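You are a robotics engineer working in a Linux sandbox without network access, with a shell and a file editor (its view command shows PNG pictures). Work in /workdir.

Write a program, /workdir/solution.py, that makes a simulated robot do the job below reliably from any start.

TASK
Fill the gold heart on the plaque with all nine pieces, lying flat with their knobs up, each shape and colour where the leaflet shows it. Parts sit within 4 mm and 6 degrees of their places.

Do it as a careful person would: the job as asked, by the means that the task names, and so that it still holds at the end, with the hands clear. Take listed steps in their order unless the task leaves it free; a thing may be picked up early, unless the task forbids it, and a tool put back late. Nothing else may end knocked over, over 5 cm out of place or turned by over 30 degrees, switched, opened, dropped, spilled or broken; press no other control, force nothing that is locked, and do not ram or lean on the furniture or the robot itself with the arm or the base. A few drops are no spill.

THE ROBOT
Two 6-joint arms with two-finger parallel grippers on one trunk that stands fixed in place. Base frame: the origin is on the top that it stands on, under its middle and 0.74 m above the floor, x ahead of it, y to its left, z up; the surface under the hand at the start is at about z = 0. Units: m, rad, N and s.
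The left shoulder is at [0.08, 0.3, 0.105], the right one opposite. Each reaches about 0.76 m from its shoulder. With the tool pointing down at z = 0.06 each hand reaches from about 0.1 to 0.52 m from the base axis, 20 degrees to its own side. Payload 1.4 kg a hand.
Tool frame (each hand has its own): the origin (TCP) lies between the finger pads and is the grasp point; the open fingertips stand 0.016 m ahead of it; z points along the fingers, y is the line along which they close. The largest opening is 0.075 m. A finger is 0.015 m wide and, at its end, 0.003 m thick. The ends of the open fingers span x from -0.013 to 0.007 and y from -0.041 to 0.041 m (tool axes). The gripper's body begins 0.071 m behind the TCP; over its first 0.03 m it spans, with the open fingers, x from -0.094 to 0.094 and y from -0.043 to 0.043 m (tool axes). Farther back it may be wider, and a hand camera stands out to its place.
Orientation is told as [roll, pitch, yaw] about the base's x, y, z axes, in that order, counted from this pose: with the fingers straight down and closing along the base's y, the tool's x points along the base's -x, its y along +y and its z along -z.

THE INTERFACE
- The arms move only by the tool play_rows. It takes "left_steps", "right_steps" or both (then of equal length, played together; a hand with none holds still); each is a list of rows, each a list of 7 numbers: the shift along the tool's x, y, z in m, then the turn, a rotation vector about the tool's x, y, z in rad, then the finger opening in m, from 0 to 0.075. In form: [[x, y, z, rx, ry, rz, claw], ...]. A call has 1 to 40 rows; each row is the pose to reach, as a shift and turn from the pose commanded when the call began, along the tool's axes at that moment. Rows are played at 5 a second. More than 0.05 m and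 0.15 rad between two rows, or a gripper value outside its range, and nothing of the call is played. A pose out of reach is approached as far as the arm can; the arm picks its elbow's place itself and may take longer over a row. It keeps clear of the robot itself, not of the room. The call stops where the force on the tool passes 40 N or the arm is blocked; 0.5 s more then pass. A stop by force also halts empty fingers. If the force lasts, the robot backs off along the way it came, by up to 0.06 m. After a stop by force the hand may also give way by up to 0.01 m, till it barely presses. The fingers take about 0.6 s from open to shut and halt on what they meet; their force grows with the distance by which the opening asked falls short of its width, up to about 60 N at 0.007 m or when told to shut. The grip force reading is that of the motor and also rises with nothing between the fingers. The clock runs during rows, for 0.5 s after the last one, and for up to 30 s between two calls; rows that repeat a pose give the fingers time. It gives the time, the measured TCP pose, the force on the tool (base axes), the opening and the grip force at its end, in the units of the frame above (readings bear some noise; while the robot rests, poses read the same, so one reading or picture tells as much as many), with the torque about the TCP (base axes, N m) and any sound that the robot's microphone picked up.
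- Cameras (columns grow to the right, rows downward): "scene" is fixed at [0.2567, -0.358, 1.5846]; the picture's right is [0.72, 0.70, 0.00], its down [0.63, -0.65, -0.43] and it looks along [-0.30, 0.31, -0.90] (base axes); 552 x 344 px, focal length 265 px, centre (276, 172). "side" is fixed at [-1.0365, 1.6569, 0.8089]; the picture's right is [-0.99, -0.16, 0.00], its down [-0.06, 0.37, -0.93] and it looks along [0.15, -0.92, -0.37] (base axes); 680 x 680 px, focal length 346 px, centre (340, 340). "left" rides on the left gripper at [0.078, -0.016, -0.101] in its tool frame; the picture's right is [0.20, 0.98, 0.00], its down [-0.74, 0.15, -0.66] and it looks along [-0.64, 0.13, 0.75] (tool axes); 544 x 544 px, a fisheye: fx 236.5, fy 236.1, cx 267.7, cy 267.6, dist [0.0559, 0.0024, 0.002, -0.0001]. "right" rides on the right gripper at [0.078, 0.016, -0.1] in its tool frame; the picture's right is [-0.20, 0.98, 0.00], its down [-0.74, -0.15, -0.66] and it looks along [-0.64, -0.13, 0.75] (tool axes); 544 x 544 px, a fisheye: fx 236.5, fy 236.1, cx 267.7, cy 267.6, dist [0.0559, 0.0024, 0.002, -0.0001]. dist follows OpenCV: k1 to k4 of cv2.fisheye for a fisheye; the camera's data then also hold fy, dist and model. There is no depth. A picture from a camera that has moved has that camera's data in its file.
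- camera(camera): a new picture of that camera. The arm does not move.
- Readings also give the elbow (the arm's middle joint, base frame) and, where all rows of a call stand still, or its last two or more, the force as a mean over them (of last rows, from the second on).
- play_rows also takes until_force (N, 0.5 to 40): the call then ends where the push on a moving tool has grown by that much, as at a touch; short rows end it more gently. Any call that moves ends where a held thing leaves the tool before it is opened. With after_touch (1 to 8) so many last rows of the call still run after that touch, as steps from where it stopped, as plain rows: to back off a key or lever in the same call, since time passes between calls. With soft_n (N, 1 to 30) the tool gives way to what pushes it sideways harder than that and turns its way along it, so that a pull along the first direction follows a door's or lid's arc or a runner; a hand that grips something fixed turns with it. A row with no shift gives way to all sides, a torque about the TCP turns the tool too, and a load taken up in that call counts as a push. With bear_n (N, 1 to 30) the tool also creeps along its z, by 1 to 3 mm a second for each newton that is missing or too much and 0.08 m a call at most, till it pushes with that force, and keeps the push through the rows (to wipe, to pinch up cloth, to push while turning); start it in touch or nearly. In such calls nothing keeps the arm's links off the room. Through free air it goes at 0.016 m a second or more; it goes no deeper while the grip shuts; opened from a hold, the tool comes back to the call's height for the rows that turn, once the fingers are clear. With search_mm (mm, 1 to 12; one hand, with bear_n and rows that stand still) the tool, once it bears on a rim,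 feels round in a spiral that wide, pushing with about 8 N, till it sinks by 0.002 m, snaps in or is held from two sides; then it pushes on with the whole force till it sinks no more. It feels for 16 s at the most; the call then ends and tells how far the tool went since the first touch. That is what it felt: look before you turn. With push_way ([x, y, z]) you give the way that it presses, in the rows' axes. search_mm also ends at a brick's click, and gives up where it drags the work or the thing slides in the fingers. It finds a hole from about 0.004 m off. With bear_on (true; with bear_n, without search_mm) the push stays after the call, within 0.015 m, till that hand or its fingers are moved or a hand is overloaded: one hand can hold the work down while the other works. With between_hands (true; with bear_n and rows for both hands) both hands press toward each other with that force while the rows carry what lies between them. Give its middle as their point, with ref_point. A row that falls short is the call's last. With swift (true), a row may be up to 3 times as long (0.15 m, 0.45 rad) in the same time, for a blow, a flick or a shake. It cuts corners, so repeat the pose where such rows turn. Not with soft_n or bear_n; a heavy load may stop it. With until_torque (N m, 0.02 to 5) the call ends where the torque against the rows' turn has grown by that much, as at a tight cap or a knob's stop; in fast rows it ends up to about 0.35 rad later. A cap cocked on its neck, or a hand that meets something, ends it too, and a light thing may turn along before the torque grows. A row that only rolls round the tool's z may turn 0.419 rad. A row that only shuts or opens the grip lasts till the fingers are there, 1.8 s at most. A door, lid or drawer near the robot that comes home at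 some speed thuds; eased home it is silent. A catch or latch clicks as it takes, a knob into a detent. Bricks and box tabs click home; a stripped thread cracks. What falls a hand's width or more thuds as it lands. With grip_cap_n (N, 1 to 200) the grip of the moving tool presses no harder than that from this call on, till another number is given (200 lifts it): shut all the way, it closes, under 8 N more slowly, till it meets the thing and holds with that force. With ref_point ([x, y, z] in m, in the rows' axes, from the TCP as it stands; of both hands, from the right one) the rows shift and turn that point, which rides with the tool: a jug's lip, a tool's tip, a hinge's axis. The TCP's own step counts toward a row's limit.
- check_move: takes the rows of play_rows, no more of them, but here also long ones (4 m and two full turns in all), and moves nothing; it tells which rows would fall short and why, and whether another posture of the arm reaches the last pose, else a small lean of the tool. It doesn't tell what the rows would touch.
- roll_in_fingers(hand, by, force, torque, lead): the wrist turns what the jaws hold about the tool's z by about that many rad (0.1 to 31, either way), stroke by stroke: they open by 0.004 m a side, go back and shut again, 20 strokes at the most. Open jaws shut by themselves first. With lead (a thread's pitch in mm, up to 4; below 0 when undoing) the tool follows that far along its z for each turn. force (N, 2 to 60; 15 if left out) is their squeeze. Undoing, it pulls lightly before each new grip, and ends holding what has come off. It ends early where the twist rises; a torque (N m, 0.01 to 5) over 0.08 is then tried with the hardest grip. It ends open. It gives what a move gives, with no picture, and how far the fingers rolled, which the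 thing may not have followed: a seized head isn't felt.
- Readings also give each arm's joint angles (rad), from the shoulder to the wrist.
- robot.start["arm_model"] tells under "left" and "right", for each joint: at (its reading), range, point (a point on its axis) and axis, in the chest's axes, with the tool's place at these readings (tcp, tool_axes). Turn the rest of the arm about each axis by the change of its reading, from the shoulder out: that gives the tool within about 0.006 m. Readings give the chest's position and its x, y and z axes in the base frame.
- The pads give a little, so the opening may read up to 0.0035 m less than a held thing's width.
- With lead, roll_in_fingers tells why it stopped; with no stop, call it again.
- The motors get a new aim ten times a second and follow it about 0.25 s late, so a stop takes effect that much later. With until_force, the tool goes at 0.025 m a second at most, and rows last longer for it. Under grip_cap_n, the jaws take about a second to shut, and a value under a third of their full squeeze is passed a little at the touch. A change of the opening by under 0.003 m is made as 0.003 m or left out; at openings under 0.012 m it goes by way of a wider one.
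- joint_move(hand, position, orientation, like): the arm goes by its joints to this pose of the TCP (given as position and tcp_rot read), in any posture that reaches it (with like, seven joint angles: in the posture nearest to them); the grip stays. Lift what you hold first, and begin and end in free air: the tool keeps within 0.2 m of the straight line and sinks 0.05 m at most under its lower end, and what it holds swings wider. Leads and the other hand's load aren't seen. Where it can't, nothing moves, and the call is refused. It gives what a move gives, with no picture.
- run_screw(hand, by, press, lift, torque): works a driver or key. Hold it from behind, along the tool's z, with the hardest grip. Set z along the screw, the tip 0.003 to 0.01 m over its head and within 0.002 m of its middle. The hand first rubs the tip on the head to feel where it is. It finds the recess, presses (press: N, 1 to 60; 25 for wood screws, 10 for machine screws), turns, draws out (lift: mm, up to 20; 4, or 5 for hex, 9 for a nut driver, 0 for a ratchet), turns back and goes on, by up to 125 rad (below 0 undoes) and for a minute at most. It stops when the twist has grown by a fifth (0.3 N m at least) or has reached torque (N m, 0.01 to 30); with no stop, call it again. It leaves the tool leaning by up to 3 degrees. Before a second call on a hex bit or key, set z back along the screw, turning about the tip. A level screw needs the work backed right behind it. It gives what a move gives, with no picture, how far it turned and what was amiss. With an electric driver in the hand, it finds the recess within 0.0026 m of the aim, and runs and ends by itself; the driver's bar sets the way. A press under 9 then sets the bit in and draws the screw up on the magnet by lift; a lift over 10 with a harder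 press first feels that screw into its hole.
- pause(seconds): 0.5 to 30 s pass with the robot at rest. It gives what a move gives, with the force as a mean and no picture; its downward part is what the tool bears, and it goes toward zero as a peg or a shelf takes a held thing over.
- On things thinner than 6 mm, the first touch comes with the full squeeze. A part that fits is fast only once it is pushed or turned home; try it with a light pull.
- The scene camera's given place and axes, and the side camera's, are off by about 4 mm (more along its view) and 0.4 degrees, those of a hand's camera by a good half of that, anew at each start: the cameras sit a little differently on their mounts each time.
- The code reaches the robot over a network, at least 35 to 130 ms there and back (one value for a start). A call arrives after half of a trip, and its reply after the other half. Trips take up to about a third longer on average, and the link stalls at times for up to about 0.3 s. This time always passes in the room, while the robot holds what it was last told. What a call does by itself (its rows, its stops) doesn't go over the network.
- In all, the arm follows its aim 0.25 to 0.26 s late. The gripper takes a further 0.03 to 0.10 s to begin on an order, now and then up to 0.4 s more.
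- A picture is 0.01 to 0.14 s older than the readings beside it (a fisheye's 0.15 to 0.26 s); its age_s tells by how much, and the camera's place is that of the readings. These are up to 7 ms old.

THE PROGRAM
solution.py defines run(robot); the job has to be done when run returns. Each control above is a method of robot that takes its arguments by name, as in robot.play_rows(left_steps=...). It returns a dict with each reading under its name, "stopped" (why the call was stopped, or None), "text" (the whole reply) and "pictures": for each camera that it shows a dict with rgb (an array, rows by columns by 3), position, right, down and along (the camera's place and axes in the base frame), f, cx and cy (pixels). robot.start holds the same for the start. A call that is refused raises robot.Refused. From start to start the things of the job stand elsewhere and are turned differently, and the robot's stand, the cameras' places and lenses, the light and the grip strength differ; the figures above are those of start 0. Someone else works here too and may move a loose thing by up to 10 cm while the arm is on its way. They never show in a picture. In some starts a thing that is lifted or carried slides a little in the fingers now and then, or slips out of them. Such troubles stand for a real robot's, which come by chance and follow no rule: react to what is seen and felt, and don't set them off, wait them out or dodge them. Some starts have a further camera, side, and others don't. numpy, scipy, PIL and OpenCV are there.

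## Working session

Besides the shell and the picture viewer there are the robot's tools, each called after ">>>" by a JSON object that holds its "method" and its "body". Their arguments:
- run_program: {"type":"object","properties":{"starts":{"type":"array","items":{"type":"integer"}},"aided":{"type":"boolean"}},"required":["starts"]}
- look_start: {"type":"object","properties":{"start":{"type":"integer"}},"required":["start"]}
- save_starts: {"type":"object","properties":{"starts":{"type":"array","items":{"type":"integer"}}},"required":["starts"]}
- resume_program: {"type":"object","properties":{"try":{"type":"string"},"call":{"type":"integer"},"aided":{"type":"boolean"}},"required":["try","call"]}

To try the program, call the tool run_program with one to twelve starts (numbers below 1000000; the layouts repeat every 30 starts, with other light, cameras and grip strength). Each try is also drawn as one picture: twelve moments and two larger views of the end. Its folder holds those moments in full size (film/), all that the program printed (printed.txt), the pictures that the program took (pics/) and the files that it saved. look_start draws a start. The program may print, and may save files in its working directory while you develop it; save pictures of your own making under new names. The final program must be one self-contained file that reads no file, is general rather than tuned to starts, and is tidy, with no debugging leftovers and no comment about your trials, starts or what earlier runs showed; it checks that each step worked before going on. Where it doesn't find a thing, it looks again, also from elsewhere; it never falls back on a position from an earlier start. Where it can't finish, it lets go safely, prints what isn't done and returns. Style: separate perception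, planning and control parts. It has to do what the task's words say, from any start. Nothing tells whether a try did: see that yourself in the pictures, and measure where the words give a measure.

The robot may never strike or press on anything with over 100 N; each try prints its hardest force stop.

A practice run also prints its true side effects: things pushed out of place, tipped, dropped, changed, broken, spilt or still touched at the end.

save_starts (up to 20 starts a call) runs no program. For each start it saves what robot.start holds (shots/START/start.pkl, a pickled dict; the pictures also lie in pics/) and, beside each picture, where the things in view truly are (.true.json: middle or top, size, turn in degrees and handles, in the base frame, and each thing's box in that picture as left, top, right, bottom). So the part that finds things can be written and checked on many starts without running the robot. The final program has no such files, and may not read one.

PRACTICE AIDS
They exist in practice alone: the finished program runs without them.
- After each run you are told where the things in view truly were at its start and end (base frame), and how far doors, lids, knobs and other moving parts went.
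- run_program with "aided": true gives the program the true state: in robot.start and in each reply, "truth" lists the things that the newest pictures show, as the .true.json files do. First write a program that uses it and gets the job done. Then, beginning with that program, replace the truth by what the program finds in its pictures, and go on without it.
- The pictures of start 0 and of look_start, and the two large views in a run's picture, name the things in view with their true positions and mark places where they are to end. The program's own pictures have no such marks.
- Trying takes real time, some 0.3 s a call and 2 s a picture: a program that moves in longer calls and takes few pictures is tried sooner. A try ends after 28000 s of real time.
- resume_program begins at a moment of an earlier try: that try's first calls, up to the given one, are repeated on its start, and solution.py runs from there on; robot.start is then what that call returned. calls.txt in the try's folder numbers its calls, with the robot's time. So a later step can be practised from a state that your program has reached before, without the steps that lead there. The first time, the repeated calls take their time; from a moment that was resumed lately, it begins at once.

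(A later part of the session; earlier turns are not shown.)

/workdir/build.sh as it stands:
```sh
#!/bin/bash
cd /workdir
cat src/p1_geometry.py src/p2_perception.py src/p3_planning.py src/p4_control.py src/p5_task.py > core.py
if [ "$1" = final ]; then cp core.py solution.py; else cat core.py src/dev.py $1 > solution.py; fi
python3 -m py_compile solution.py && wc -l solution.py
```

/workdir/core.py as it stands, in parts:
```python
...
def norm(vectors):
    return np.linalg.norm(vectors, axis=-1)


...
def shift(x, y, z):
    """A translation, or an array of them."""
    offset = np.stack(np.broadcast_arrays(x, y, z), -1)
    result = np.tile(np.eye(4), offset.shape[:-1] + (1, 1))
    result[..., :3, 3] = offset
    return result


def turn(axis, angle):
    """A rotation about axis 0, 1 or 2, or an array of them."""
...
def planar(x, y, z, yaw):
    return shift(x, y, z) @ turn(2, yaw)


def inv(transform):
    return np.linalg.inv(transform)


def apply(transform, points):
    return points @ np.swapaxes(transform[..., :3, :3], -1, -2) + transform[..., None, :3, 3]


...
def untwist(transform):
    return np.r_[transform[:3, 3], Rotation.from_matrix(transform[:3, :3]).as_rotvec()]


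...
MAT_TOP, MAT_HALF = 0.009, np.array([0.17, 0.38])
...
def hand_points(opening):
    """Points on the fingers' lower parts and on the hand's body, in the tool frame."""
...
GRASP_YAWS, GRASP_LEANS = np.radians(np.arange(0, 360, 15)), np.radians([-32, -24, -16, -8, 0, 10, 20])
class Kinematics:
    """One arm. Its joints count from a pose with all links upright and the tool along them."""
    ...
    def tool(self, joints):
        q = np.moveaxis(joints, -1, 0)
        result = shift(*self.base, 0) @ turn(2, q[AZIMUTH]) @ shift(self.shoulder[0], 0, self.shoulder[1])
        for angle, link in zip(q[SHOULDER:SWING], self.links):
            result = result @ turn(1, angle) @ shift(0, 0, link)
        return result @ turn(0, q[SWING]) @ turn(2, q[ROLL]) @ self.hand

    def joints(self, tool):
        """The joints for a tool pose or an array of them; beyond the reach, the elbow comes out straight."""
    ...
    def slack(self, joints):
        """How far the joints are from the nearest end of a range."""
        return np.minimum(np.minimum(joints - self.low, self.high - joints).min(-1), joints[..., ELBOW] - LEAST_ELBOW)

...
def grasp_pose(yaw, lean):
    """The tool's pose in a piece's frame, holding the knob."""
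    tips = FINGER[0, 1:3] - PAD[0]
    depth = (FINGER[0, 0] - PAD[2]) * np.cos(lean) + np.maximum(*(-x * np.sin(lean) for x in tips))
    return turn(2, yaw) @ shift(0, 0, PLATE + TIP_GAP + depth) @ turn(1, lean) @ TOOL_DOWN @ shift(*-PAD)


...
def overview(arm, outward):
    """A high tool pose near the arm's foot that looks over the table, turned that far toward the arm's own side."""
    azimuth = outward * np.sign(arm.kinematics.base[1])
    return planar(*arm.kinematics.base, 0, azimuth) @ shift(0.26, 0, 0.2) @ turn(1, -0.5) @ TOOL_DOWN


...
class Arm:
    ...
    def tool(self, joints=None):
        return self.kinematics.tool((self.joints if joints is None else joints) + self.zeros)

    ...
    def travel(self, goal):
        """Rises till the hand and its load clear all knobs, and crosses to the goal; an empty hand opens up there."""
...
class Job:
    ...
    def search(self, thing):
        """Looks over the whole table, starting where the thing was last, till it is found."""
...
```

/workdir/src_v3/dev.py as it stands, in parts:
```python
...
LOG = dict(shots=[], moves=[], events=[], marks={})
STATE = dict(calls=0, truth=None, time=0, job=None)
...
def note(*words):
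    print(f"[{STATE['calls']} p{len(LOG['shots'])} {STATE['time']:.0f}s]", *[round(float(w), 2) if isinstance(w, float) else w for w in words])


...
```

```bash
cd /workdir; cat src/p5_task.py
```

```text
# ======================================================================================
# The job
# ======================================================================================

HOVER = 0.006           # above the pieces in the heart, for the last lining up
PRESS = 0.003           # how far below the floor the arm aims in seating a piece
PUSH = 0.004            # and how far beyond the nook
FAR_LOOK, NEAR_LOOK = 0.235, 0.195
MOVES_PER_PIECE = 14


class Setback(Exception):
    """A step did not work; the job goes on from what is seen next."""


def note(*words):
    """Progress report."""


class Job:
    def __init__(self, robot):
        self.scene = Scene()
        self.arms = {side: Arm(robot, side, self.scene) for side in ('left', 'right')}
        self.parked = set()
        self.shunned = {piece: [] for piece in PIECES}      # grasps that failed: side and tool pose

    # ---- Looking around

    def park(self, arm):
        if arm.side not in self.parked:
            arm.travel(overview(arm, 0.3))
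            self.parked.add(arm.side)

    def use(self, side):
        """The arm of that side, with the other one out of its way."""
        self.park(self.arms['right' if side == 'left' else 'left'])
        self.parked.discard(side)
        return self.arms[side]

    def look_at(self, arm, target, heading, distance):
        tool = viewpoint(arm, self.scene, target, distance, heading)
        if tool is None:
            return None
        self.use(arm.side)
        arm.travel(tool)
        return arm.shoot()

    def nearest_arms(self, target):
        return sorted(self.arms.values(), key=lambda arm: norm(target[:2] - arm.kinematics.base))

    def survey(self):
        """Calibrates the arms and their cameras, and finds the mat, the plaque and the pieces."""
        scene, shots, sightings = self.scene, [], []

        def sight(arm, shot):
            shots.append((arm, shot))
            view = arm.view(shot)
            plaque = update_plaque(scene, view)
            if plaque is not None:
                sightings.append((arm.side, shot.joints, inv(view.tool) @ plaque))

        for arm in self.arms.values():
            taken = []
            for outward in (-0.75, -0.25, 0.3):
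                arm.travel(overview(arm, outward))
                taken.append(arm.shoot())
            self.parked.add(arm.side)
            offsets = [offset for offset in (find_fingers(arm.view(shot)) for shot in taken) if offset is not None]
            if offsets:
                arm.mount = shift(*-np.median(offsets, 0)) @ arm.mount
            for shot in taken:
                sight(arm, shot)
        scene.mat = find_mat([arm.view(shot) for arm, shot in shots])
        if scene.plaque is None:
            self.search(PLAQUE)
        for arm in self.arms.values():
            for heading in (-1.0, 0.0, 1.0):
                shot = self.look_at(arm, scene.plaque[:3, 3], heading, FAR_LOOK)
                if shot:
                    sight(arm, shot)
        if sightings:
            calibrate(self.arms, sightings)
        views = [arm.view(shot) for arm, shot in shots]
        scene.mat = find_mat(views)
        if scene.mat is None:
            raise Setback('the mat was not found')
        best = {}
        for view in views:
            update_plaque(scene, view)
            for piece in PIECES:
                fit = find_piece(view, scene, piece)
                merit = fit and fit.quality + 0.3 * fit.seen - norm(fit.pose[:3, 3] - view.camera[:3, 3])
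                if fit and merit > best.get(piece, -1):
                    best[piece], scene.loose[piece] = merit, at_rest(fit.pose)

    def search(self, thing):
        """Looks over the whole table, starting where the thing was last, till it is found."""
        scene = self.scene
        last = scene.plaque if thing is PLAQUE else scene.last_seen.get(thing)
        last = np.r_[(0.35, 0) if last is None else last[:2, 3], MAT_TOP]
        targets = [np.array([x, y, MAT_TOP]) for x in (0.2, 0.33, 0.46) for y in np.arange(-0.45, 0.56, 0.2)]
        for number, target in enumerate([last] * 3 + sorted(targets, key=lambda target: norm(target - last))):
            shots = ((arm, self.look_at(arm, target, (0.0, 0.9, -0.9)[number % 3], FAR_LOOK))
                     for arm in self.nearest_arms(target))
            view = next((arm.view(shot) for arm, shot in shots if shot), None)
            if view:
                plaque = update_plaque(scene, view)
                update_loose(scene, view, PIECES)
                if thing in scene.loose or thing is PLAQUE and plaque is not None:
                    return
        raise Setback(f'the {thing.name} was not found')

    def inspect(self):
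        """Looks at the heart from both sides, and from more where a piece doesn't show flat in its place."""
        scene, views, fits = self.scene, [], {}
        arms = sorted(self.arms.values(), key=lambda arm: arm.side in self.parked)
        for arm, offset in product(arms, ((0, 0.09), (0, -0.09), (-0.07, 0), (0.06, 0))):
            outward = scene.plaque[:2, 3] - arm.kinematics.base
            target = scene.plaque[:3, 3] + turn(2, np.arctan2(outward[1], outward[0]))[:3, :2] @ offset
            shot = self.look_at(arm, target, 0.0, NEAR_LOOK)
            view = shot and arm.view(shot)
            plaque = view and update_plaque(scene, view)
            if plaque is not None:
                views.append(view.relative_to(plaque))
            if plaque is not None and len(views) > 1:
                fits = {piece: measure_in_heart(views[-3:], scene, piece) for piece in scene.seated}
                for piece, fit in fits.items():
                    note('      flat', piece.name, fit.quality, fit.seen, untwist(inv(piece.slot) @ fit.pose) * 1e3, apply(fit.pose, piece.body)[:, 2].max() * 1e3 - 8)
                fits = {piece: fit for piece, fit in fits.items() if fit.quality > 0.7 and fit.seen > 0.4}
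                if sum(in_place(piece, fit.pose) for piece, fit in fits.items()) == len(scene.seated):
                    break
        for piece in list(scene.seated):
            if piece in fits and in_place(piece, fits[piece].pose):
                scene.seated[piece] = levelled(fits[piece].pose, 0)
            else:
                note('NOT CONFIRMED', piece.name)
                scene.forget(piece)

    # ---- Taking a piece

    def pick(self, arm, piece, grasp):
        """Takes the piece by its knob and lifts it."""
        scene = self.scene
        planned = scene.loose[piece]
        arm.travel(raised(planned @ grasp, max(CARRY_HEIGHT - planned[2, 3] - 0.01, 0.03)))
        view = arm.view()
        update_loose(scene, view, [other for other in PIECES if other is not piece])
        fit = find_piece(view, scene, piece, planned)
        if not fit:
            scene.forget(piece)
            raise Setback(f'the {piece.name} is not where it was')
        placed = scene.loose[piece] = turned_like(piece, at_rest(fit.pose), planned)
        change = untwist(inv(planned) @ placed)
        note('pick change', change * 1e3, fit.quality, fit.seen)
        if norm(change[:3]) > 0.02 or norm(change[3:]) > 0.25 or np.isinf(pose_costs(arm, scene, piece, placed, grasp[None])):
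            raise Setback(f'the {piece.name} needs another grasp')
        self.shunned[piece].append((arm.side, placed @ grasp))
        arm.opening = PICK_OPENING
        aim = grasp
        for height in (0.026, 0.006, 0.006, 0.006):
            arm.glide([placed @ shift(0, 0, height) @ aim, placed @ aim], 0.005, free=False)
            aimed = placed @ aim
            view = arm.view()
            fit = refit(view, scene, piece, placed, CLOSELY, (8, 5, 3, 2))
            if fit.quality < 0.55 or fit.seen < 0.2:
                note(fit.quality, fit.seen)
                scene.forget(piece)
                raise Setback(f'the {piece.name} is not under the hand')
            placed = scene.loose[piece] = at_rest(fit.pose)
            miss = apply(inv(placed @ grasp) @ view.tool, PAD[None])[0] - PAD
            note('grasp miss', miss * 1e3, fit.quality, fit.seen)
            if abs(miss[0]) < 0.0025 and abs(miss[1]) < 0.0035 and abs(miss[2]) < 0.003:
                break
            aim = aim @ shift(*-0.6 * np.clip(apply(inv(aimed) @ view.tool, PAD[None])[0] - PAD, -0.005, 0.005))
        arm.set_fingers(0.0)
        scene.forget(piece)
        arm.piece, arm.grip = piece, inv(view.tool) @ placed
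        if not arm.holds_knob():
            raise Setback(f'the fingers did not shut on the knob of the {piece.name}')
        arm.glide([raised(arm.tool(), max(CARRY_HEIGHT - placed[2, 3], 0.03))], 0.012)
        self.see_held(arm, arm.view(), 0.0)

    def see_held(self, arm, view, trust=0.15):
        """Checks the grip. It is measured anew where that fits the picture better by the share `trust`."""
        if not arm.holds_knob():
            raise Setback(f'the {arm.piece.name} has slipped out')
        kept = refine([view], arm.piece, view.tool @ arm.grip, (1e-6,) * 6, (2,))
        fit = find_held(view, arm.piece, arm.grip, 1.0) if kept.quality < 1 - trust else None
        note('      held', kept.quality, kept.seen, fit and fit.quality, fit and untwist(inv(view.tool @ arm.grip) @ fit.pose) * 1e3)
        if fit and fit.quality > kept.quality + trust:
            arm.grip = inv(view.tool) @ fit.pose

    # ---- Putting a piece down

    def let_go(self, arm):
        arm.set_fingers(RELEASE_OPENING)
        arm.piece = None
        arm.dip(0.02, 4)

    def put_down(self, arm, spot):
        """Lays the held piece on the mat."""
        piece = arm.piece
        arm.travel(raised(spot, CARRY_HEIGHT - MAT_TOP) @ inv(arm.grip))
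        self.see_held(arm, arm.view())
        arm.glide([raised(spot, height) @ inv(arm.grip) for height in (0.02, -PRESS)], 0.005, free=False)
        self.let_go(arm)
        self.scene.loose[piece] = spot

    def plaque_below(self, arm, view):
        """The plaque's pose, or None, in a view past the held piece."""
        return update_plaque(self.scene, view.hiding(apply(arm.carried(), body) for body in (arm.piece.body, KNOB)))

    def bring_over_heart(self, arm, corner):
        """Carries the piece to above its place, following the plaque if that has moved."""
        scene, piece, height = self.scene, arm.piece, CARRY_HEIGHT
        for _ in range(5):
            grips = arm.grip @ same_looks(piece)
            costs = seating_costs(arm, scene, piece, inv(grips), corner)
            if np.isinf(costs.min()):
                break
            arm.grip = grips[costs.argmin()]
            over = scene.plaque @ piece.slot @ tipped(corner, 0, height - FLOOR, ENTRY_TILT)
            arm.travel(over @ inv(arm.grip))
            view = arm.view()
            self.see_held(arm, view)
            before, plaque = scene.plaque, self.plaque_below(arm, view)
            if plaque is not None and np.abs(plaque - before)[:2, 3].max() < 0.015:
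                return plaque @ piece.slot
            height = CARRY_HEIGHT + (0.05 if plaque is None else 0)
        raise Setback(f'the {piece.name} could not be brought over its place')

    def line_up(self, arm, corner, entry):
        """Brings the piece to where a dip of the shoulder takes it to the entry pose; gives its place as seen."""
        def ready(tolerance):
            above = (inv(slot) @ arm.carried() @ corner.frame)[2, 3] - (entry @ corner.frame)[2, 3]
            miss = untwist(inv(slot @ entry @ corner.frame) @ arm.carried(arm.shoulder_arc(arm.joints, -above)) @ corner.frame)
            note('   crossing', miss * 1e3, 'above', above * 1e3)
            return above > HOVER / 2 and norm(miss[:2]) < tolerance and norm(miss[3:]) < 0.04

        for _ in range(5):
            view = arm.view()
            self.see_held(arm, view)
            before, plaque = self.scene.plaque, self.plaque_below(arm, view)
            if plaque is None or np.abs(plaque - before)[:2, 3].max() > 0.015:
                return None
            slot = plaque @ arm.piece.slot
            if ready(0.0016):
                break
            for _ in range(4):
                arm.settle(arm.shoulder_arc(arm.joints_for(slot @ entry @ inv(arm.grip)), HOVER))
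                if ready(0.0012):
                    break
        return slot

    def seat(self, arm, corner, play, push):
        """Lowers the piece with one corner first, pushes that into its nook and lays the rest down behind it."""
        def height():
            return (inv(slot) @ arm.carried() @ corner.frame)[2, 3]

        piece, back = arm.piece, -corner.mitre * play
        slot = self.bring_over_heart(arm, corner)
        entry = tipped(corner, back, RIM, ENTRY_TILT)
        arm.glide([slot @ raised(entry, up) @ inv(arm.grip) for up in (0.022, HOVER + 0.002)], 0.006)
        slot = self.line_up(arm, corner, entry)
        if slot is None:
            return False
        def tell(what):
            note(what, untwist(inv(slot @ corner.frame) @ arm.carried() @ corner.frame) * 1e3)
        aim = RIM / 2
        for rows in (6, 3, 3):
            arm.dip(aim - height(), rows)
            tell('dipped')
            if height() < RIM - 0.002:
                break
            aim -= height() - RIM / 2
        else:
            return False
        arm.glide([slot @ tipped(corner, push, RIM / 2, ENTRY_TILT) @ inv(arm.grip)], 0.002, free=False)
        tell('pushed')
        stages = [tipped(corner, push, RIM / 4, ENTRY_TILT / 2), tipped(corner, push, 0, 0),
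                  tipped(piece.corners[0], PUSH, -PRESS, 0)]
        arm.glide([slot @ stage @ inv(arm.grip) for stage in stages], 0.004, free=False)
        tell('levelled')
        plaque = self.plaque_below(arm, arm.view())
        placed = inv(slot if plaque is None else plaque @ piece.slot) @ arm.carried()
        note('down', untwist(placed) * 1e3, apply(placed, piece.body)[:, 2].max() * 1e3 - 8)
        return arm.holds_knob() and apply(placed, piece.body)[:, 2].max() < PLATE + RIM - 0.002

    def insert(self, arm):
        """Seats the held piece, leading with its other corners too if it needs more room; lets go and checks it."""
        scene, piece = self.scene, arm.piece
        first = piece.corners[0]
        for number, corner in enumerate([first, first] + piece.corners[1:] + [first]):
            if corner is first or np.isfinite(seating_costs(arm, scene, piece, inv(arm.grip)[None], corner)):
                if self.seat(arm, corner, ENTRY_PLAY * (1.3 if number else 1), PUSH * (1.6 if number else 1)):
                    break
                note('NOT SEATED', number)
                arm.dip(0.016, 3)
        else:
            raise Setback(f'the {piece.name} does not go in')
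        self.let_go(arm)
        scene.seated[piece] = piece.slot
        self.inspect()

    # ---- The whole

    def advance(self, piece):
        """One move of a piece toward its place."""
        scene = self.scene
        if piece not in scene.loose:
            self.search(piece)
        plan = plan_transfer(self.arms, scene, piece, self.shunned[piece])
        if plan is None:
            scene.forget(piece)
            raise Setback(f'no hand can take the {piece.name}')
        note('=====', piece.name, plan.side, 'spot', None if plan.spot is None else plan.spot[:2, 3] * 1e3, 'cost', plan.cost)
        arm = self.use(plan.side)
        self.pick(arm, piece, plan.grasp)
        if plan.spot is None:
            self.insert(arm)
        else:
            self.put_down(arm, plan.spot)

    def free_hand(self, arm):
        """After a setback, lays down what the hand still holds and takes the fingers clear."""
        if arm.piece:
            self.scene.last_seen[arm.piece] = arm.carried()
            spot = nearest_rest(arm, self.scene) if arm.holds_knob() else None
            with suppress(Setback, Halted):
                if spot is not None:
                    self.put_down(arm, spot)
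        with suppress(Halted):
            if arm.piece and arm.holds_knob():
                arm.dip(MAT_TOP - arm.carried()[2, 3], 12)
        with suppress(Halted):
            if arm.piece:
                self.let_go(arm)

    def attempt(self, step, *arguments):
        try:
            step(*arguments)
        except (Setback, Halted) as trouble:
            note('SETBACK', trouble)
            for arm in self.arms.values():
                self.free_hand(arm)

    def run(self):
        scene = self.scene
        for _ in range(3):
            if scene.mat is None or scene.plaque is None:
                self.attempt(self.survey)
        moves_left = dict.fromkeys(PIECES, MOVES_PER_PIECE if scene.mat is not None and scene.plaque is not None else 0)
        while piece := next((piece for piece in PIECES if piece not in scene.seated and moves_left[piece]), None):
            moves_left[piece] -= 1
            self.attempt(self.advance, piece)
        for arm in self.arms.values():
            self.attempt(self.park, arm)
        missing = [piece.name for piece in PIECES if piece not in scene.seated]
        print('Not in place: ' + ', '.join(missing) if missing else 'All nine pieces lie in the heart.')


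def run(robot):
    Job(robot).run()
```

```bash
cd /workdir; python3 - <<'E'
import re
s=open('src/dev.py').read()
s=s.replace('''    print(f"[{STATE['calls']} p{len(LOG['shots'])} {STATE['time']:.0f}s]", *[round(float(w), 2) if isinstance(w, float) else w for w in words])
''','''    text = [f"[{STATE['calls']} p{len(LOG['shots'])} {STATE['time']:.0f}s]", *[round(float(w), 2) if isinstance(w, float) else w for w in words]]
    with open('notes.txt', 'a') as out:
        print(*text, file=out)
    if str(words[0]).split()[:1] in (['SETBACK'], ['NOT'], ['STOPPED']):
        print(*[str(w)[:90] for w in text])
''')
open('src/dev.py','w').write(s)
E
cat > src/x_self.py <<'E'


def EXPERIMENT(job):
    arm = job.arms['left']
    robot = arm.robot
    arm.travel(overview(arm, 0.0))
    here = arm.kinematics.tool(arm.command)
    base = arm.kinematics.base
    out = []
    for yaw, lean in ((0, 0), (1.5, 0), (3.14, 0), (-1.5, -0.3)):
        radii = np.arange(0.25, 0.055, -0.005)
        tools = np.array([shift(base[0] + r, base[1], MAT_TOP) @ grasp_pose(yaw, lean) for r in radii])
        rows = [[*untwist(inv(here) @ t).tolist(), 0.028] for t in tools]
        reply = robot.check_move(left_steps=rows)
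        print(yaw, lean, {k: v for k, v in reply.items() if k not in ('pictures',)})
E
./build.sh src/x_self.py; cat ed.py fin.py; ls runs | tail -15; cat runs/014_start48/printed.txt | grep -n -i "body" | head -5
```

```text
1662 solution.py
def sub(f,a,b):
    f=f if '/' in f else [g for g in __import__('glob').glob('src/*.py') if g.startswith('src/'+f)][0]
    s=open(f).read();assert s.count(a)==1,(f,a,s.count(a));open(f,'w').write(s.replace(a,b))
import sys,pickle,glob
exec(open('src/p1_geometry.py').read())
np.set_printoptions(precision=1,suppress=True,linewidth=200)
def truth_pose(piece,tr):
    t=[x for n,x in tr.items() if n.startswith(piece.name.replace(' piece',''))]
    if not t: return None,0
    t=t[0];bb=(piece.outline.max(0)+piece.outline.min(0))/2
    return planar(*t['centre'][:2],t['centre'][2]-0.012,np.radians(t['yaw']))@shift(*-bb,0),t.get('tilt',0)
def asdict(tr):
    return tr if isinstance(tr,dict) else {t['name']:t for t in tr}
def errors(tr):
    tr=asdict(tr);t=tr['heart plaque'];P=planar(*t['centre'][:2],FLOOR,np.radians(t['yaw']));out={}
    for p in PIECES:
        t=[x for n,x in tr.items() if n.startswith(p.name.replace(' piece',''))]
        if not t: continue
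        T,tl=truth_pose(p,tr);bb=(p.outline.max(0)+p.outline.min(0))/2
        e=inv(p.slot)@turned_like(p,inv(P)@T,p.slot)
        mid=apply(inv(P),np.array([t[0]['centre']]))[0,:2]-(p.slot[:2,3]+bb)
        out[p.name]=(e[:3,3]*1e3,np.degrees(yaw_of(e)),tl,mid*1e3)
    return out
if __name__=='__main__':
    for d in sorted(sum([glob.glob(f'runs/{a}*') for a in sys.argv[1:]],[])):
        L=pickle.load(open(d+'/log.pkl','rb'));tr=L['shots'][-1]['truth']
        print(d)
        for n,(e,y,tl,m) in errors(tr).items(): print(f'   {n:22s} {e} |{norm(e[:2]):.1f}| mid {norm(m):.1f} yaw {y:.1f} tilt {tl}')
013_start17
013_start2
013_start28
014_start33
014_start34
014_start35
014_start37
014_start40
014_start43
014_start46
014_start48
014_start52
014_start56
014_start57
014_start59
3:[29 p13 86s] SETBACK left arm: row 1 (row 1: the arm would meet the robot's body; short by 0.005 m and 0.017 rad)
5:[31 p13 91s] SETBACK left arm: row 12 (row 12: the arm would meet the robot's body; short by 0.002 m and 0.105 rad)
7:[32 p13 92s] SETBACK left arm: row 1 (row 1: the arm would meet the robot's body; short by 0.009 m and 0.105 rad)
9:[33 p13 93s] SETBACK left arm: row 1 (row 1: the arm would meet the robot's body; short by 0.008 m and 0.105 rad)
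11:[34 p13 93s] SETBACK left arm: row 1 (row 1: the arm would meet the robot's body; short by 0.009 m and 0.105 rad)
```

>>> {"method": "run_program", "body": {"starts": [0], "aided": true}}

```text
start 0: the program ran to its end; ended at 3 s after 5 calls; force stops 0; side effects: none; picture: runs/015_start0/film.png
truly, at the start (base frame, m): heart plaque middle [0.417, 0.102, 0.019], turned 81.0 degrees; teal square piece middle [0.232, 0.359, 0.021], turned 157.0 degrees; orange long piece middle [0.49, -0.208, 0.021], turned -137.0 degrees; purple slanted piece middle [0.475, 0.405, 0.021], turned 16.0 degrees; yellow triangle piece middle [0.263, 0.239, 0.021], turned 1.0 degrees; red quarter piece middle [0.425, -0.081, 0.021], turned 138.0 degrees; pink quarter piece middle [0.22, 0.019, 0.021], turned 7.0 degrees; blue quarter piece middle [0.442, 0.276, 0.021], turned -144.0 degrees; green wedge piece middle [0.366, 0.305, 0.021], turned 15.0 degrees; pink wedge piece middle [0.502, -0.072, 0.021], turned 90.0 degrees; heart mosaic project board middle [0.379, 0.094, 0.005], turned -91.0 degrees; cardboard base middle [0.429, 0.594, 0.005], turned 97.0 degrees; heart mosaic leaflet middle [0.669, 0.094, 0.133], turned -90.0 degrees; desk caddy project board middle [0.372, 0.094, -0.28], turned -90.0 degrees
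truly, at the end (base frame, m): heart plaque middle [0.417, 0.102, 0.019], turned 81.0 degrees; teal square piece middle [0.232, 0.359, 0.021], turned 157.0 degrees; orange long piece middle [0.49, -0.208, 0.021], turned -137.0 degrees; purple slanted piece middle [0.475, 0.405, 0.021], turned 16.0 degrees; yellow triangle piece middle [0.263, 0.239, 0.021], turned 1.0 degrees; red quarter piece middle [0.425, -0.081, 0.021], turned 138.0 degrees; pink quarter piece middle [0.22, 0.019, 0.021], turned 7.0 degrees; blue quarter piece middle [0.442, 0.276, 0.021], turned -144.0 degrees; green wedge piece middle [0.366, 0.305, 0.021], turned 15.0 degrees; pink wedge piece middle [0.502, -0.072, 0.021], turned 90.0 degrees; heart mosaic project board middle [0.379, 0.094, 0.005], turned -91.0 degrees; cardboard base middle [0.429, 0.594, 0.005], turned 97.0 degrees; heart mosaic leaflet middle [0.669, 0.094, 0.133], turned -90.0 degrees
: [0.42, 0.193, 0.265], 'yaw': -90.0, 'tilt': 0, 'foot_top_z': [0.0, 0.265]}]}
-1.5 -0.3 {'stopped': None, 'text': "left hand would fall short: row 26, 27, 28, 29, 30, 31, 32, 33, 34, 35, 36, 37, 38, 39 (row 26: the arm would meet the robot's body; short by 0.008 m and 0.0 rad; no clear posture reaches the last pose from here)", 'left hand would fall short': "row 26, 27, 28, 29, 30, 31, 32, 33, 34, 35, 36, 37, 38, 39 (row 26: the arm would meet the robot's body; short by 0.008 m and 0.0 rad; no clear posture reaches the last pose from here)", 'truth': [{'name': 'heart plaque', 'centre': [0.417, 0.102, 0.019], 'size': [0.21, 0.21, 0.02], 'yaw': 81.0, 'tilt': 0, 'foot_top_z': [0.009, 0.029]}, {'name': 'teal square piece', 'centre': [0.232, 0.359, 0.021], 'size': [0.067, 0.067, 0.024], 'yaw': 157.0, 'tilt': 0, 'foot_top_z': [0.009, 0.033]}, {'name':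 'orange long piece', 'centre': [0.49, -0.208, 0.021], 'size': [0.067, 0.101, 0.024], 'yaw': -137.0, 'tilt': 0, 'foot_top_z': [0.009, 0.033]}, {'name': 'purple slanted piece', 'centre': [0.475, 0.405, 0.021], 'size': [0.033, 0.1, 0.024], 'yaw': 16.0, 'tilt': 0, 'foot_top_z': [0.009, 0.033]}, {'name': 'yellow triangle piece', 'centre': [0.263, 0.239, 0.021], 'size': [0.033, 0.066, 0.024], 'yaw': 1.0, 'tilt': 0, 'foot_top_z': [0.009, 0.033]}, {'name': 'red quarter piece', 'centre': [0.425, -0.081, 0.021], 'size': [0.067, 0.047, 0.024], 'yaw': 138.0, 'tilt': 0, 'foot_top_z': [0.009, 0.033]}, {'name': 'pink quarter piece', 'centre': [0.22, 0.019, 0.021], 'size': [0.047, 0.067, 0.024], 'yaw': 7.0, 'tilt': 0, 'foot_top_z': [0.009, 0.033]}, {'name': 'blue quarter piece', 'centre': [0.442, 0.276, 0.021], 'size': [0.047, 0.067, 0.024], 'yaw': -144.0, 'tilt': 0, 'foot_top_z': [0.009, 0.033]}, {'name': 'green wedge piece', 'centre': [0.366, 0.305, 0.021], 'size': [0.033, 0.047, 0.024], 'yaw': 15.0, 'tilt': 0, 'foot_top_z': [0.009, 0.033]}, {'name': 'pink wedge piece', 'centre': [0.502, -0.072, 0.021], 'size': [0.033, 0.047, 0.024], 'yaw': 90.0, 'tilt': 0, 'foot_top_z': [0.009, 0.033]}, {'name': 'heart mosaic project board', 'centre': [0.379, 0.094, 0.005], 'size': [0.76, 0.34, 0.009], 'yaw': -91.0, 'tilt': 0, 'foot_top_z': [0.0, 0.009]}, {'name': 'cardboard base', 'centre': [0.429, 0.594, 0.005], 'size': [0.106, 0.238, 0.01], 'yaw': 97.0, 'tilt': 0, 'foot_top_z': [0.0, 0.01]}, {'name': 'heart mosaic leaflet', 'centre': [0.669, 0.094, 0.133], 'size': [0.42, 0.193, 0.265], 'yaw': -90.0, 'tilt': 0, 'foot_top_z': [0.0, 0.265]}]}
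```

```bash
cd /workdir; cat > src/x_self.py <<'E'


def EXPERIMENT(job):
    import re
    arm = job.arms['left']
    robot = arm.robot
    arm.travel(overview(arm, 0.0))
    here = arm.kinematics.tool(arm.command)
    base = arm.kinematics.base
    out = []
    rng = np.random.default_rng(0)
    cases = [(0, 0.0, y, l, 0.028) for y in GRASP_YAWS for l in np.radians([-32, -16, 0, 20])]
    cases += [(rng.uniform(-1.6, 1.0), rng.uniform(0, 0.09), rng.uniform(-2.1, 2.1), rng.uniform(-0.6, 0.4), rng.choice([0.028, 0.075])) for _ in range(400)]
    for az, h, yaw, lean, opening in cases:
        radii = np.arange(0.25, 0.055, -0.005)
        side = turn(0, rng.normal() * 0.15) if h else np.eye(4)
        tools = np.array([planar(*base, 0, az) @ shift(r, 0, MAT_TOP + h) @ side @ grasp_pose(yaw, lean) for r in radii])
        rows = [[*untwist(inv(here) @ t).tolist(), float(opening)] for t in tools]
        try:
            reply = robot.check_move(left_steps=rows)
        except robot.Refused as e:
            out.append(dict(case=(az, h, yaw, lean, opening), tools=tools, text='REFUSED ' + str(e)))
            continue
        out.append(dict(case=(az, h, yaw, lean, opening), tools=tools, text=reply['text']))
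    pickle.dump(dict(out=out, kin=vars(arm.kinematics)), open('self.pkl', 'wb'))
E
./build.sh src/x_self.py
```

```text
1672 solution.py
```

>>> {"method": "run_program", "body": {"starts": [0], "aided": true}}

```text
start 0: the program ran to its end; ended at 36 s after 497 calls; force stops 0; side effects: none; picture: runs/016_start0/film.png
truly, at the start (base frame, m): heart plaque middle [0.417, 0.102, 0.019], turned 81.0 degrees; teal square piece middle [0.232, 0.359, 0.021], turned 157.0 degrees; orange long piece middle [0.49, -0.208, 0.021], turned -137.0 degrees; purple slanted piece middle [0.475, 0.405, 0.021], turned 16.0 degrees; yellow triangle piece middle [0.263, 0.239, 0.021], turned 1.0 degrees; red quarter piece middle [0.425, -0.081, 0.021], turned 138.0 degrees; pink quarter piece middle [0.22, 0.019, 0.021], turned 7.0 degrees; blue quarter piece middle [0.442, 0.276, 0.021], turned -144.0 degrees; green wedge piece middle [0.366, 0.305, 0.021], turned 15.0 degrees; pink wedge piece middle [0.502, -0.072, 0.021], turned 90.0 degrees; heart mosaic project board middle [0.379, 0.094, 0.005], turned -91.0 degrees; cardboard base middle [0.429, 0.594, 0.005], turned 97.0 degrees; heart mosaic leaflet middle [0.669, 0.094, 0.133], turned -90.0 degrees; desk caddy project board middle [0.372, 0.094, -0.28], turned -90.0 degrees
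truly, at the end (base frame, m): heart plaque middle [0.417, 0.102, 0.019], turned 81.0 degrees; teal square piece middle [0.232, 0.359, 0.021], turned 157.0 degrees; orange long piece middle [0.49, -0.208, 0.021], turned -137.0 degrees; purple slanted piece middle [0.475, 0.405, 0.021], turned 16.0 degrees; yellow triangle piece middle [0.263, 0.239, 0.021], turned 1.0 degrees; red quarter piece middle [0.425, -0.081, 0.021], turned 138.0 degrees; pink quarter piece middle [0.22, 0.019, 0.021], turned 7.0 degrees; blue quarter piece middle [0.442, 0.276, 0.021], turned -144.0 degrees; green wedge piece middle [0.366, 0.305, 0.021], turned 15.0 degrees; pink wedge piece middle [0.502, -0.072, 0.021], turned 90.0 degrees; heart mosaic project board middle [0.379, 0.094, 0.005], turned -91.0 degrees; cardboard base middle [0.429, 0.594, 0.005], turned 97.0 degrees; heart mosaic leaflet middle [0.669, 0.094, 0.133], turned -90.0 degrees
```

```bash
cd /workdir; cat > q.py <<'E'
import pickle,re,collections
exec(open('core.py').read())
np.set_printoptions(precision=0,suppress=True,linewidth=200)
D=pickle.load(open('runs/016_start0/self.pkl','rb'))
K=Kinematics.__new__(Kinematics);vars(K).update(D['kin'])
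print(K.base,K.shoulder)
radii = np.arange(0.25, 0.055, -0.005)
c=collections.Counter()
for o in D['out'][:96]:
    t=o['text'];m=re.search(r'\(row (\d+): ([^;]*);',t)
    az,h,yaw,lean,op=o['case']
    if not m: print(np.degrees([yaw,lean]),t[:100]);continue
    k=int(m.group(1))-1
    q=K.joints(o['tools'][k])
    if k>0: print(np.degrees([yaw,lean]),k,round(radii[k],3),m.group(2)[:40],np.degrees(q),round(K.slack(q),2))
for o in D['out']:
    m=re.search(r'\(row (\d+): ([^;]*);',o['text'])
    c[(m.group(2),m.group(1)=='1') if m else o['text'][:50]]+=1
print(c)
E
python3 q.py
```

```text
[0. 0.] (np.float64(0.020000999975001255), np.float64(0.1051))
[  0. -32.] 8 0.21 the arm would meet the robot's body [  0. -35. 138.  45.   0.   0.] 0.4
[  0. -16.] 12 0.19 the arm would meet the robot's body [  0. -22. 128.  58.   0.   0.] 0.58
[0. 0.] 19 0.155 the arm would meet the robot's body [  0. -13. 123.  70.  -0.   0.] 0.55
[ 0. 20.] 28 0.11 the arm would meet the robot's body [  0.  -1. 120.  81.  -0.   0.] 0.36
[ 15. -32.] 13 0.185 the arm would meet the robot's body [ -6. -41. 140.  51. -11. -18.] 0.37
[ 15. -16.] 19 0.155 the arm would meet the robot's body [ -1. -32. 133.  63.  -4. -15.] 0.49
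[15.  0.] 26 0.12 the arm would meet the robot's body [  4. -22. 129.  73.  -0. -11.] 0.5
[15. 20.] 32 0.09 the arm would meet the robot's body [  8.  -6. 125.  81.   2.  -7.] 0.36
[ 30. -32.] 26 0.12 the arm would meet the robot's body [-21. -57. 142.  73. -24. -47.] 0.33
[ 30. -16.] 29 0.105 the arm would meet the robot's body [ -2. -46. 138.  75.  -8. -31.] 0.41
[30.  0.] 34 0.08 the arm would meet the robot's body [ 10. -34. 135.  79.  -0. -20.] 0.39
[30. 20.] 37 0.065 the arm would meet the robot's body [ 18. -13. 130.  83.   4. -11.] 0.34
[ 45. -32.] 23 0.135 the arm would meet the robot's body [-22. -45. 139.  72. -29. -64.] 0.38
[ 45. -16.] 26 0.12 the arm would meet the robot's body [ -2. -40. 136.  73. -12. -46.] 0.44
[45.  0.] 30 0.1 the arm would meet the robot's body [ 13. -30. 133.  77.  -0. -32.] 0.44
[45. 20.] 36 0.07 the arm would meet the robot's body [ 27. -14. 131.  82.   6. -17.] 0.34
[ 60. -32.] 22 0.14 the arm would meet the robot's body [-23. -35. 136.  75. -32. -82.] 0.45
[ 60. -16.] 24 0.13 the arm would meet the robot's body [ -3. -35. 134.  74. -14. -62.] 0.48
[60.  0.] 27 0.115 the arm would meet the robot's body [ 15. -28. 132.  76.  -0. -45.] 0.46
[60. 20.] 32 0.09 the arm would meet the robot's body [ 32. -13. 130.  81.   9. -27.] 0.37
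[ 75. -32.] 24 0.13 the arm would meet the robot's body [ -25.  -29.  133.   82.  -31. -102.] 0.28
[ 75. -16.] 24 0.13 the arm would meet the robot's body [ -3. -33. 133.  77. -16. -77.] 0.44
[75.  0.] 25 0.125 the arm would meet the robot's body [ 17. -27. 132.  75.  -0. -58.] 0.46
[75. 20.] 28 0.11 the arm would meet the robot's body [ 35. -13. 130.  79.  13. -38.] 0.4
[ 90. -32.] 25 0.125 the arm would meet the robot's body [ -24.  -24.  131.   87.  -29. -118.] 0.0
[ 90. -16.] 25 0.125 the arm would meet the robot's body [ -3. -33. 133.  81. -16. -93.] 0.37
[90.  0.] 25 0.125 the arm would meet the robot's body [ 19. -30. 133.  77.  -0. -71.] 0.43
[90. 20.] 26 0.12 the arm would meet the robot's body [ 40. -16. 132.  78.  15. -48.] 0.42
[105. -16.] 24 0.13 the arm would meet the robot's body [  -3.  -29.  131.   83.  -15. -108.] 0.17
[105.   0.] 24 0.13 the arm would meet the robot's body [ 19. -32. 134.  78.  -0. -86.] 0.41
[105.  20.] 24 0.13 the arm would meet the robot's body [ 43. -22. 135.  76.  18. -61.] 0.44
[120.   0.] 21 0.145 the arm would meet the robot's body [  17.  -31.  134.   77.   -0. -103.] 0.26
[120.  20.] 21 0.145 the arm would meet the robot's body [ 42. -28. 138.  74.  20. -77.] 0.41
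[135.  20.] 18 0.16 the arm would meet the robot's body [ 38. -35. 141.  72.  20. -97.] 0.35
[225.  20.] 17 0.165 the arm would meet the robot's body [-37. -34. 141.  70. -20.  99.] 0.34
[240.   0.] 21 0.145 the arm would meet the robot's body [-17. -31. 134.  77.  -0. 103.] 0.26
[240.  20.] 21 0.145 the arm would meet the robot's body [-42. -28. 138.  74. -20.  77.] 0.41
[255. -16.] 24 0.13 the arm would meet the robot's body [  3. -29. 131.  83.  15. 108.] 0.17
[255.   0.] 24 0.13 the arm would meet the robot's body [-19. -32. 134.  78.  -0.  86.] 0.41
[255.  20.] 25 0.125 the arm would meet the robot's body [-44. -22. 135.  77. -17.  59.] 0.43
[270. -32.] 25 0.125 the arm would meet the robot's body [ 24. -24. 131.  87.  29. 118.] 0.0
[270. -16.] 25 0.125 the arm would meet the robot's body [  3. -32. 133.  81.  16.  93.] 0.37
[270.   0.] 25 0.125 the arm would meet the robot's body [-19. -30. 133.  77.  -0.  71.] 0.43
[270.  20.] 26 0.12 the arm would meet the robot's body [-40. -16. 132.  78. -15.  48.] 0.42
[285. -32.] 24 0.13 the arm would meet the robot's body [ 25. -29. 133.  82.  31. 102.] 0.28
[285. -16.] 24 0.13 the arm would meet the robot's body [  3. -33. 133.  77.  16.  77.] 0.44
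[285.   0.] 25 0.125 the arm would meet the robot's body [-17. -27. 132.  75.  -0.  58.] 0.46
[285.  20.] 28 0.11 the arm would meet the robot's body [-35. -13. 130.  79. -13.  38.] 0.4
[300. -32.] 23 0.135 the arm would meet the robot's body [ 24. -36. 136.  76.  32.  83.] 0.44
[300. -16.] 24 0.13 the arm would meet the robot's body [  3. -35. 134.  74.  14.  62.] 0.48
[300.   0.] 27 0.115 the arm would meet the robot's body [-15. -28. 132.  76.  -0.  45.] 0.46
[300.  20.] 31 0.095 the arm would meet the robot's body [-31. -12. 129.  80. -10.  28.] 0.37
[315. -32.] 24 0.13 the arm would meet the robot's body [ 24. -46. 139.  73.  30.  65.] 0.38
[315. -16.] 26 0.12 the arm would meet the robot's body [  2. -40. 136.  73.  12.  46.] 0.44
[315.   0.] 28 0.11 the arm would meet the robot's body [-12. -27. 132.  75.  -0.  33.] 0.46
[315.  20.] 28 0.11 the arm would meet the robot's body [-21.  -5. 124.  80.  -8.  22.] 0.38
[330. -32.] 16 0.17 the arm would meet the robot's body [ 13. -42. 139.  58.  21.  38.] 0.38
[330. -16.] 17 0.165 the arm would meet the robot's body [  1. -28. 131.  63.   8.  30.] 0.52
[330.   0.] 20 0.15 the arm would meet the robot's body [ -7. -15. 125.  71.  -0.  23.] 0.54
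[330.  20.] 27 0.115 the arm would meet the robot's body [-14.  -2. 121.  81.  -5.  15.] 0.37
[345. -32.] 8 0.21 the arm would meet the robot's body [  5. -33. 137.  46.  11.  17.] 0.42
[345. -16.] 12 0.19 the arm would meet the robot's body [  1. -22. 128.  58.   4.  15.] 0.58
[345.   0.] 19 0.155 the arm would meet the robot's body [ -3. -13. 123.  70.  -0.  12.] 0.55
[345.  20.] 27 0.115 the arm would meet the robot's body [ -7.  -1. 119.  81.  -3.   8.] 0.36
Counter({("the arm would meet the robot's body", False): 393, ('joint 6 at its end (1 is at the shoulder)', True): 43, ('joint 4 at its end (1 is at the shoulder)', False): 24, ("the arm would meet the robot's body", True): 14, ('joint 4 at its end (1 is at the shoulder)', True): 12, ('joint 6 at its end (1 is at the shoulder)', False): 5, ('joint 4, 6 at its end (1 is at the shoulder)', True): 2, ('joint 4, 6 at its end (1 is at the shoulder)', False): 2, 'every row is in reach': 1})
```

```bash
cd /workdir; cat > q.py <<'E'
import pickle,re,collections
exec(open('core.py').read())
np.set_printoptions(precision=3,suppress=True,linewidth=200)
D=pickle.load(open('runs/016_start0/self.pkl','rb'))
K=Kinematics.__new__(Kinematics);vars(K).update(D['kin'])
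print(K.base,K.shoulder)
B=[];C=[];FREE=[]
for o in D['out']:
    t=o['text'];m=re.search(r'\(row (\d+): ([^;]*);',t)
    if not m: FREE+=list(o['tools']);continue
    k=int(m.group(1))-1
    FREE+=list(o['tools'][:k])
    if k>0 and 'body' in m.group(2):
        T=o['tools'][k].copy();T[:3,3]=(T[:3,3]+o['tools'][k-1][:3,3])/2;B.append(T);C.append(o['case'])
B=np.array(B);C=np.array(C);FREE=np.array(FREE)
pickle.dump((B,C,FREE,vars(K)),open('selfb.pkl','wb'))
def segd(p,a,b):
    d=b-a;t=np.clip(((p-a)*d).sum(-1)/(d*d).sum(-1),0,1);return norm(p-a-t[...,None]*d)
def gap(x,T):
    S=x[2:].reshape(-1,4)
    P=apply(T,S[:,:3])
    g=segd(P,np.r_[K.base,-0.1],np.r_[K.base,x[0]])-S[:,3]
    return g.min(-1)
best=None
rng=np.random.default_rng(0)
for n in (3,4,5):
  best=None
  for it in range(12):
    S=np.array([(0.1,-0.016,-0.1,0.08),(-0.08,0,-0.085,0.08),(0,0,-0.1,0.1),(0,0,0,0.07),(0.08,0,-0.08,0.07)])[:n]+rng.normal(size=(n,4))*0.012
    r=least_squares(lambda x:gap(x,B),np.r_[0.12,0,S.ravel()],loss='soft_l1',f_scale=0.003)
    if best is None or r.cost<best.cost:best=r
  g=gap(best.x,B);print(n,best.cost,best.x[:2],'\n',best.x[2:].reshape(-1,4),np.percentile(g*1e3,[0,2,10,50,90,98,100]))
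  for i in np.argsort(-np.abs(g))[:8]: print('   ',round(g[i]*1e3),C[i],np.degrees(K.joints(B[i])).round())
E
python3 q.py
```

```text
[0.06 0.3 ] (np.float64(0.020000999975001255), np.float64(0.1051))
3 0.005597674621880296 [0.091 0.02 ] 
 [[ 0.09  -0.018 -0.08   0.076]
 [ 0.011  0.049  0.014  0.058]
 [-0.03  -0.001 -0.053  0.131]] [-32.945 -19.431  -8.851  -0.072  10.463  26.523 132.963]
    133 [-1.558  0.068  0.054  0.329  0.075] [-88.  17.  81. 100.   1.  -2.]
    34 [0.889 0.013 1.985 0.29  0.075] [ 92.  -9. 128.  76.  25. -70.]
    -33 [0.208 0.029 0.125 0.051 0.028] [ -6. -33. 129.  90. -11. -26.]
    32 [0.995 0.007 0.87  0.303 0.075] [ 77.  -5. 120.  80.   8. -29.]
    31 [-1.538  0.015  1.61   0.189  0.028] [-60. -17. 126.  77.  12. -64.]
    31 [-1.513  0.031  1.414 -0.13   0.028] [-74. -25. 123.  81.  -2. -68.]
    31 [-0.977  0.024 -0.522  0.341  0.075] [-59.  -5. 115.  86.   3.  29.]
    31 [-1.362  0.015  1.267  0.036  0.075] [-57. -19. 125.  77.   6. -52.]
4 0.0050179399834165035 [ 0.093 -0.   ] 
 [[ 0.089 -0.017 -0.079  0.075]
 [-0.056 -0.04  -0.056  0.09 ]
 [-0.017  0.033 -0.041  0.098]
 [-0.011 -0.02  -0.041  0.106]] [-21.819 -11.568  -7.996  -0.153  12.022  26.154 132.205]
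    132 [-1.558  0.068  0.054  0.329  0.075] [-88.  17.  81. 100.   1.  -2.]
    35 [0.995 0.007 0.87  0.303 0.075] [ 77.  -5. 120.  80.   8. -29.]
    35 [0.889 0.013 1.985 0.29  0.075] [ 92.  -9. 128.  76.  25. -70.]
    32 [-1.371  0.005 -1.165 -0.517  0.028] [-60. -26. 130.  74.  30.  84.]
    30 [-0.977  0.024 -0.522  0.341  0.075] [-59.  -5. 115.  86.   3.  29.]
    30 [0.921 0.024 0.674 0.16  0.075] [ 69. -14. 121.  82.   6. -22.]
    28 [-1.538  0.015  1.61   0.189  0.028] [-60. -17. 126.  77.  12. -64.]
    27 [-1.362  0.015  1.267  0.036  0.075] [-57. -19. 125.  77.   6. -52.]
5 0.0040506937403720755 [ 0.095 -0.048] 
 [[ 0.096 -0.018 -0.102  0.073]
 [-0.018  0.041 -0.057  0.094]
 [-0.017 -0.02  -0.047  0.11 ]
 [ 0.016  0.053  0.004  0.054]
 [ 0.082 -0.02  -0.052  0.062]] [-18.693  -9.249  -6.256  -0.035   8.132  23.99  129.404]
    129 [-1.558  0.068  0.054  0.329  0.075] [-88.  17.  81. 100.   1.  -2.]
    31 [0.889 0.013 1.985 0.29  0.075] [ 92.  -9. 128.  76.  25. -70.]
    31 [0.995 0.007 0.87  0.303 0.075] [ 77.  -5. 120.  80.   8. -29.]
    29 [0.921 0.024 0.674 0.16  0.075] [ 69. -14. 121.  82.   6. -22.]
    29 [-1.371  0.005 -1.165 -0.517  0.028] [-60. -26. 130.  74.  30.  84.]
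    27 [-1.362  0.015  1.267  0.036  0.075] [-57. -19. 125.  77.   6. -52.]
    26 [-1.538  0.015  1.61   0.189  0.028] [-60. -17. 126.  77.  12. -64.]
    25 [-1.513  0.031  1.414 -0.13   0.028] [-74. -25. 123.  81.  -2. -68.]
```

```bash
cd /workdir; cat > q.py <<'E'
import pickle,re,collections
exec(open('core.py').read())
np.set_printoptions(precision=3,suppress=True,linewidth=200)
B,C,FREE,kv=pickle.load(open('selfb.pkl','rb'))
K=Kinematics.__new__(Kinematics);vars(K).update(kv)
keep=norm(B[:,:2,3])>0.17
print((~keep).sum());B0=B[~keep];B=B[keep];C=C[keep]
def box(P,c,h):
    d=np.abs(P-c)-h;return norm(np.maximum(d,0))+np.minimum(d.max(-1),0)
def cyl(P,r,top):
    d=np.stack([norm(P[...,:2]-K.base)-r,P[...,2]-top],-1);return norm(np.maximum(d,0))+np.minimum(d.max(-1),0)
def gap(x,T):
    S=x[6:].reshape(-1,4)
    P=apply(T,S[:,:3])
    g=np.minimum(box(P,np.r_[K.base+(x[0],0),0],x[1:4]),cyl(P,x[4],x[5]))-S[:,3]
    return g.min(-1)
rng=np.random.default_rng(0)
for n in (5,7):
  best=None
  for it in range(16):
    S=np.array([(0.1,-0.016,-0.1,0.02),(-0.08,0,-0.085,0.02),(0,0.03,-0.1,0.02),(0,-0.03,-0.1,0.02),(-0.03,0,-0.02,0.02),(0.08,0,-0.08,0.02),(0,0,0,0.02)])[:n]+rng.normal(size=(n,4))*0.01
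    r=least_squares(lambda x:gap(x,B),np.r_[0,0.05,0.05,0.07,0.04,0.13,S.ravel()],loss='soft_l1',f_scale=0.003)
    if best is None or r.cost<best.cost:best=r
  g=gap(best.x,B);print(n,best.cost,best.x[:6],'\n',best.x[6:].reshape(-1,4),np.percentile(g*1e3,[0,2,10,50,90,98,100]))
  for i in np.argsort(-np.abs(g))[:8]: print('   ',round(g[i]*1e3),C[i],np.degrees(K.joints(B[i])).round())
# plain hand points
for name,extra in (('hand',np.zeros((0,3))),('cam',np.array([(0.11,-0.016,-0.1),(0.1,-0.016,-0.13)]))):
  ops=C[:,4]
  def g2(x):
    return np.array([np.minimum(box(P,np.r_[K.base+(x[0],0),0],x[1:4]),cyl(P,x[4],x[5])).min() for T,o in zip(B,ops) for P in [apply(T,np.r_[HP[o],extra])]])
  HP={o:hand_points(o) for o in set(ops)}
  r=least_squares(g2,np.r_[0,0.05,0.05,0.07,0.04,0.13],loss='soft_l1',f_scale=0.003)
  print(name,r.x,np.percentile(g2(r.x)*1e3,[0,2,10,50,90,98,100]))
print(B0[:,:3,3])
E
python3 q.py
```

```text
6
5 0.003031508900747872 [-4.267  4.323  0.106 -0.138 -0.116  0.062] 
 [[ 0.089 -0.017 -0.097  0.195]
 [-0.048  0.038 -0.051  0.209]
 [ 0.     0.048 -0.019  0.193]
 [ 0.012 -0.014 -0.113  0.008]
 [-0.009 -0.027 -0.037  0.217]] [-18.846 -13.42   -6.061  -0.073   7.072  15.937  23.789]
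    24 [-1.071  0.041 -1.07   0.121  0.075] [-87. -16. 119.  86. -10.  35.]
    20 [0.921 0.024 0.674 0.16  0.075] [ 69. -14. 121.  82.   6. -22.]
    20 [ 0.991  0.038  0.75  -0.315  0.028] [ 74. -39. 128.  79.   4. -28.]
    20 [-0.977  0.024 -0.522  0.341  0.075] [-59.  -5. 115.  86.   3.  29.]
    19 [ 0.953  0.051 -2.073  0.173  0.028] [ 49. -40. 125.  89.   7. 113.]
    -19 [-1.101  0.006  1.148  0.221  0.075] [-18.  -8. 129.  82.  15. -17.]
    -18 [-1.43   0.075 -0.496 -0.274  0.075] [-53. -45. 121. 101.  23.  56.]
    -18 [0.    0.    0.785 0.349 0.028] [ 26. -13. 130.  82.   6. -18.]
7 0.002272518864184814 [ 0.024 -0.043  0.051  0.037 -0.004  0.096] 
 [[ 0.096 -0.018 -0.105  0.077]
 [-0.045  0.    -0.073  0.135]
 [-0.002  0.046 -0.019  0.079]
 [ 0.003 -0.055 -0.052  0.077]
 [-0.004 -0.03  -0.009  0.087]
 [ 0.083 -0.019 -0.054  0.064]
 [-0.003 -0.023 -0.035  0.067]] [-14.709  -9.035  -5.603   0.004   5.746  11.38   23.008]
    23 [0.704 0.079 0.208 0.106 0.075] [ 57. -24. 114.  99.   9.   6.]
    15 [ 0.235  0.063 -0.26   0.235  0.028] [ -0. -16. 115.  96.  -7.  -1.]
    -15 [-1.101  0.006  1.148  0.221  0.075] [-18.  -8. 129.  82.  15. -17.]
    15 [-0.752  0.006  1.06  -0.321  0.028] [-39. -36. 133.  74. -10. -57.]
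    14 [ 0.     0.     1.047 -0.279  0.028] [ -3. -34. 134.  73. -14. -62.]
    -14 [0.    0.    0.785 0.349 0.028] [ 26. -13. 130.  82.   6. -18.]
    -13 [0.208 0.029 0.125 0.051 0.028] [ -6. -33. 129.  90. -11. -26.]
    13 [-1.353  0.087  0.701  0.126  0.028] [-69. -27. 113. 100.  -3. -32.]
hand [0.093 0.002 0.188 0.282 0.027 0.12 ] [-20.807  -2.81   -1.904  -0.901   8.86   19.295  29.109]
cam [0.117 0.002 0.28  0.316 0.056 0.102] [-28.679 -10.183  -1.738  -0.854   9.223  19.679  40.621]
[[0.079 0.15  0.073]
 [0.063 0.071 0.105]
 [0.067 0.143 0.051]
 [0.06  0.152 0.107]
 [0.069 0.148 0.068]
 [0.114 0.114 0.04 ]]
```

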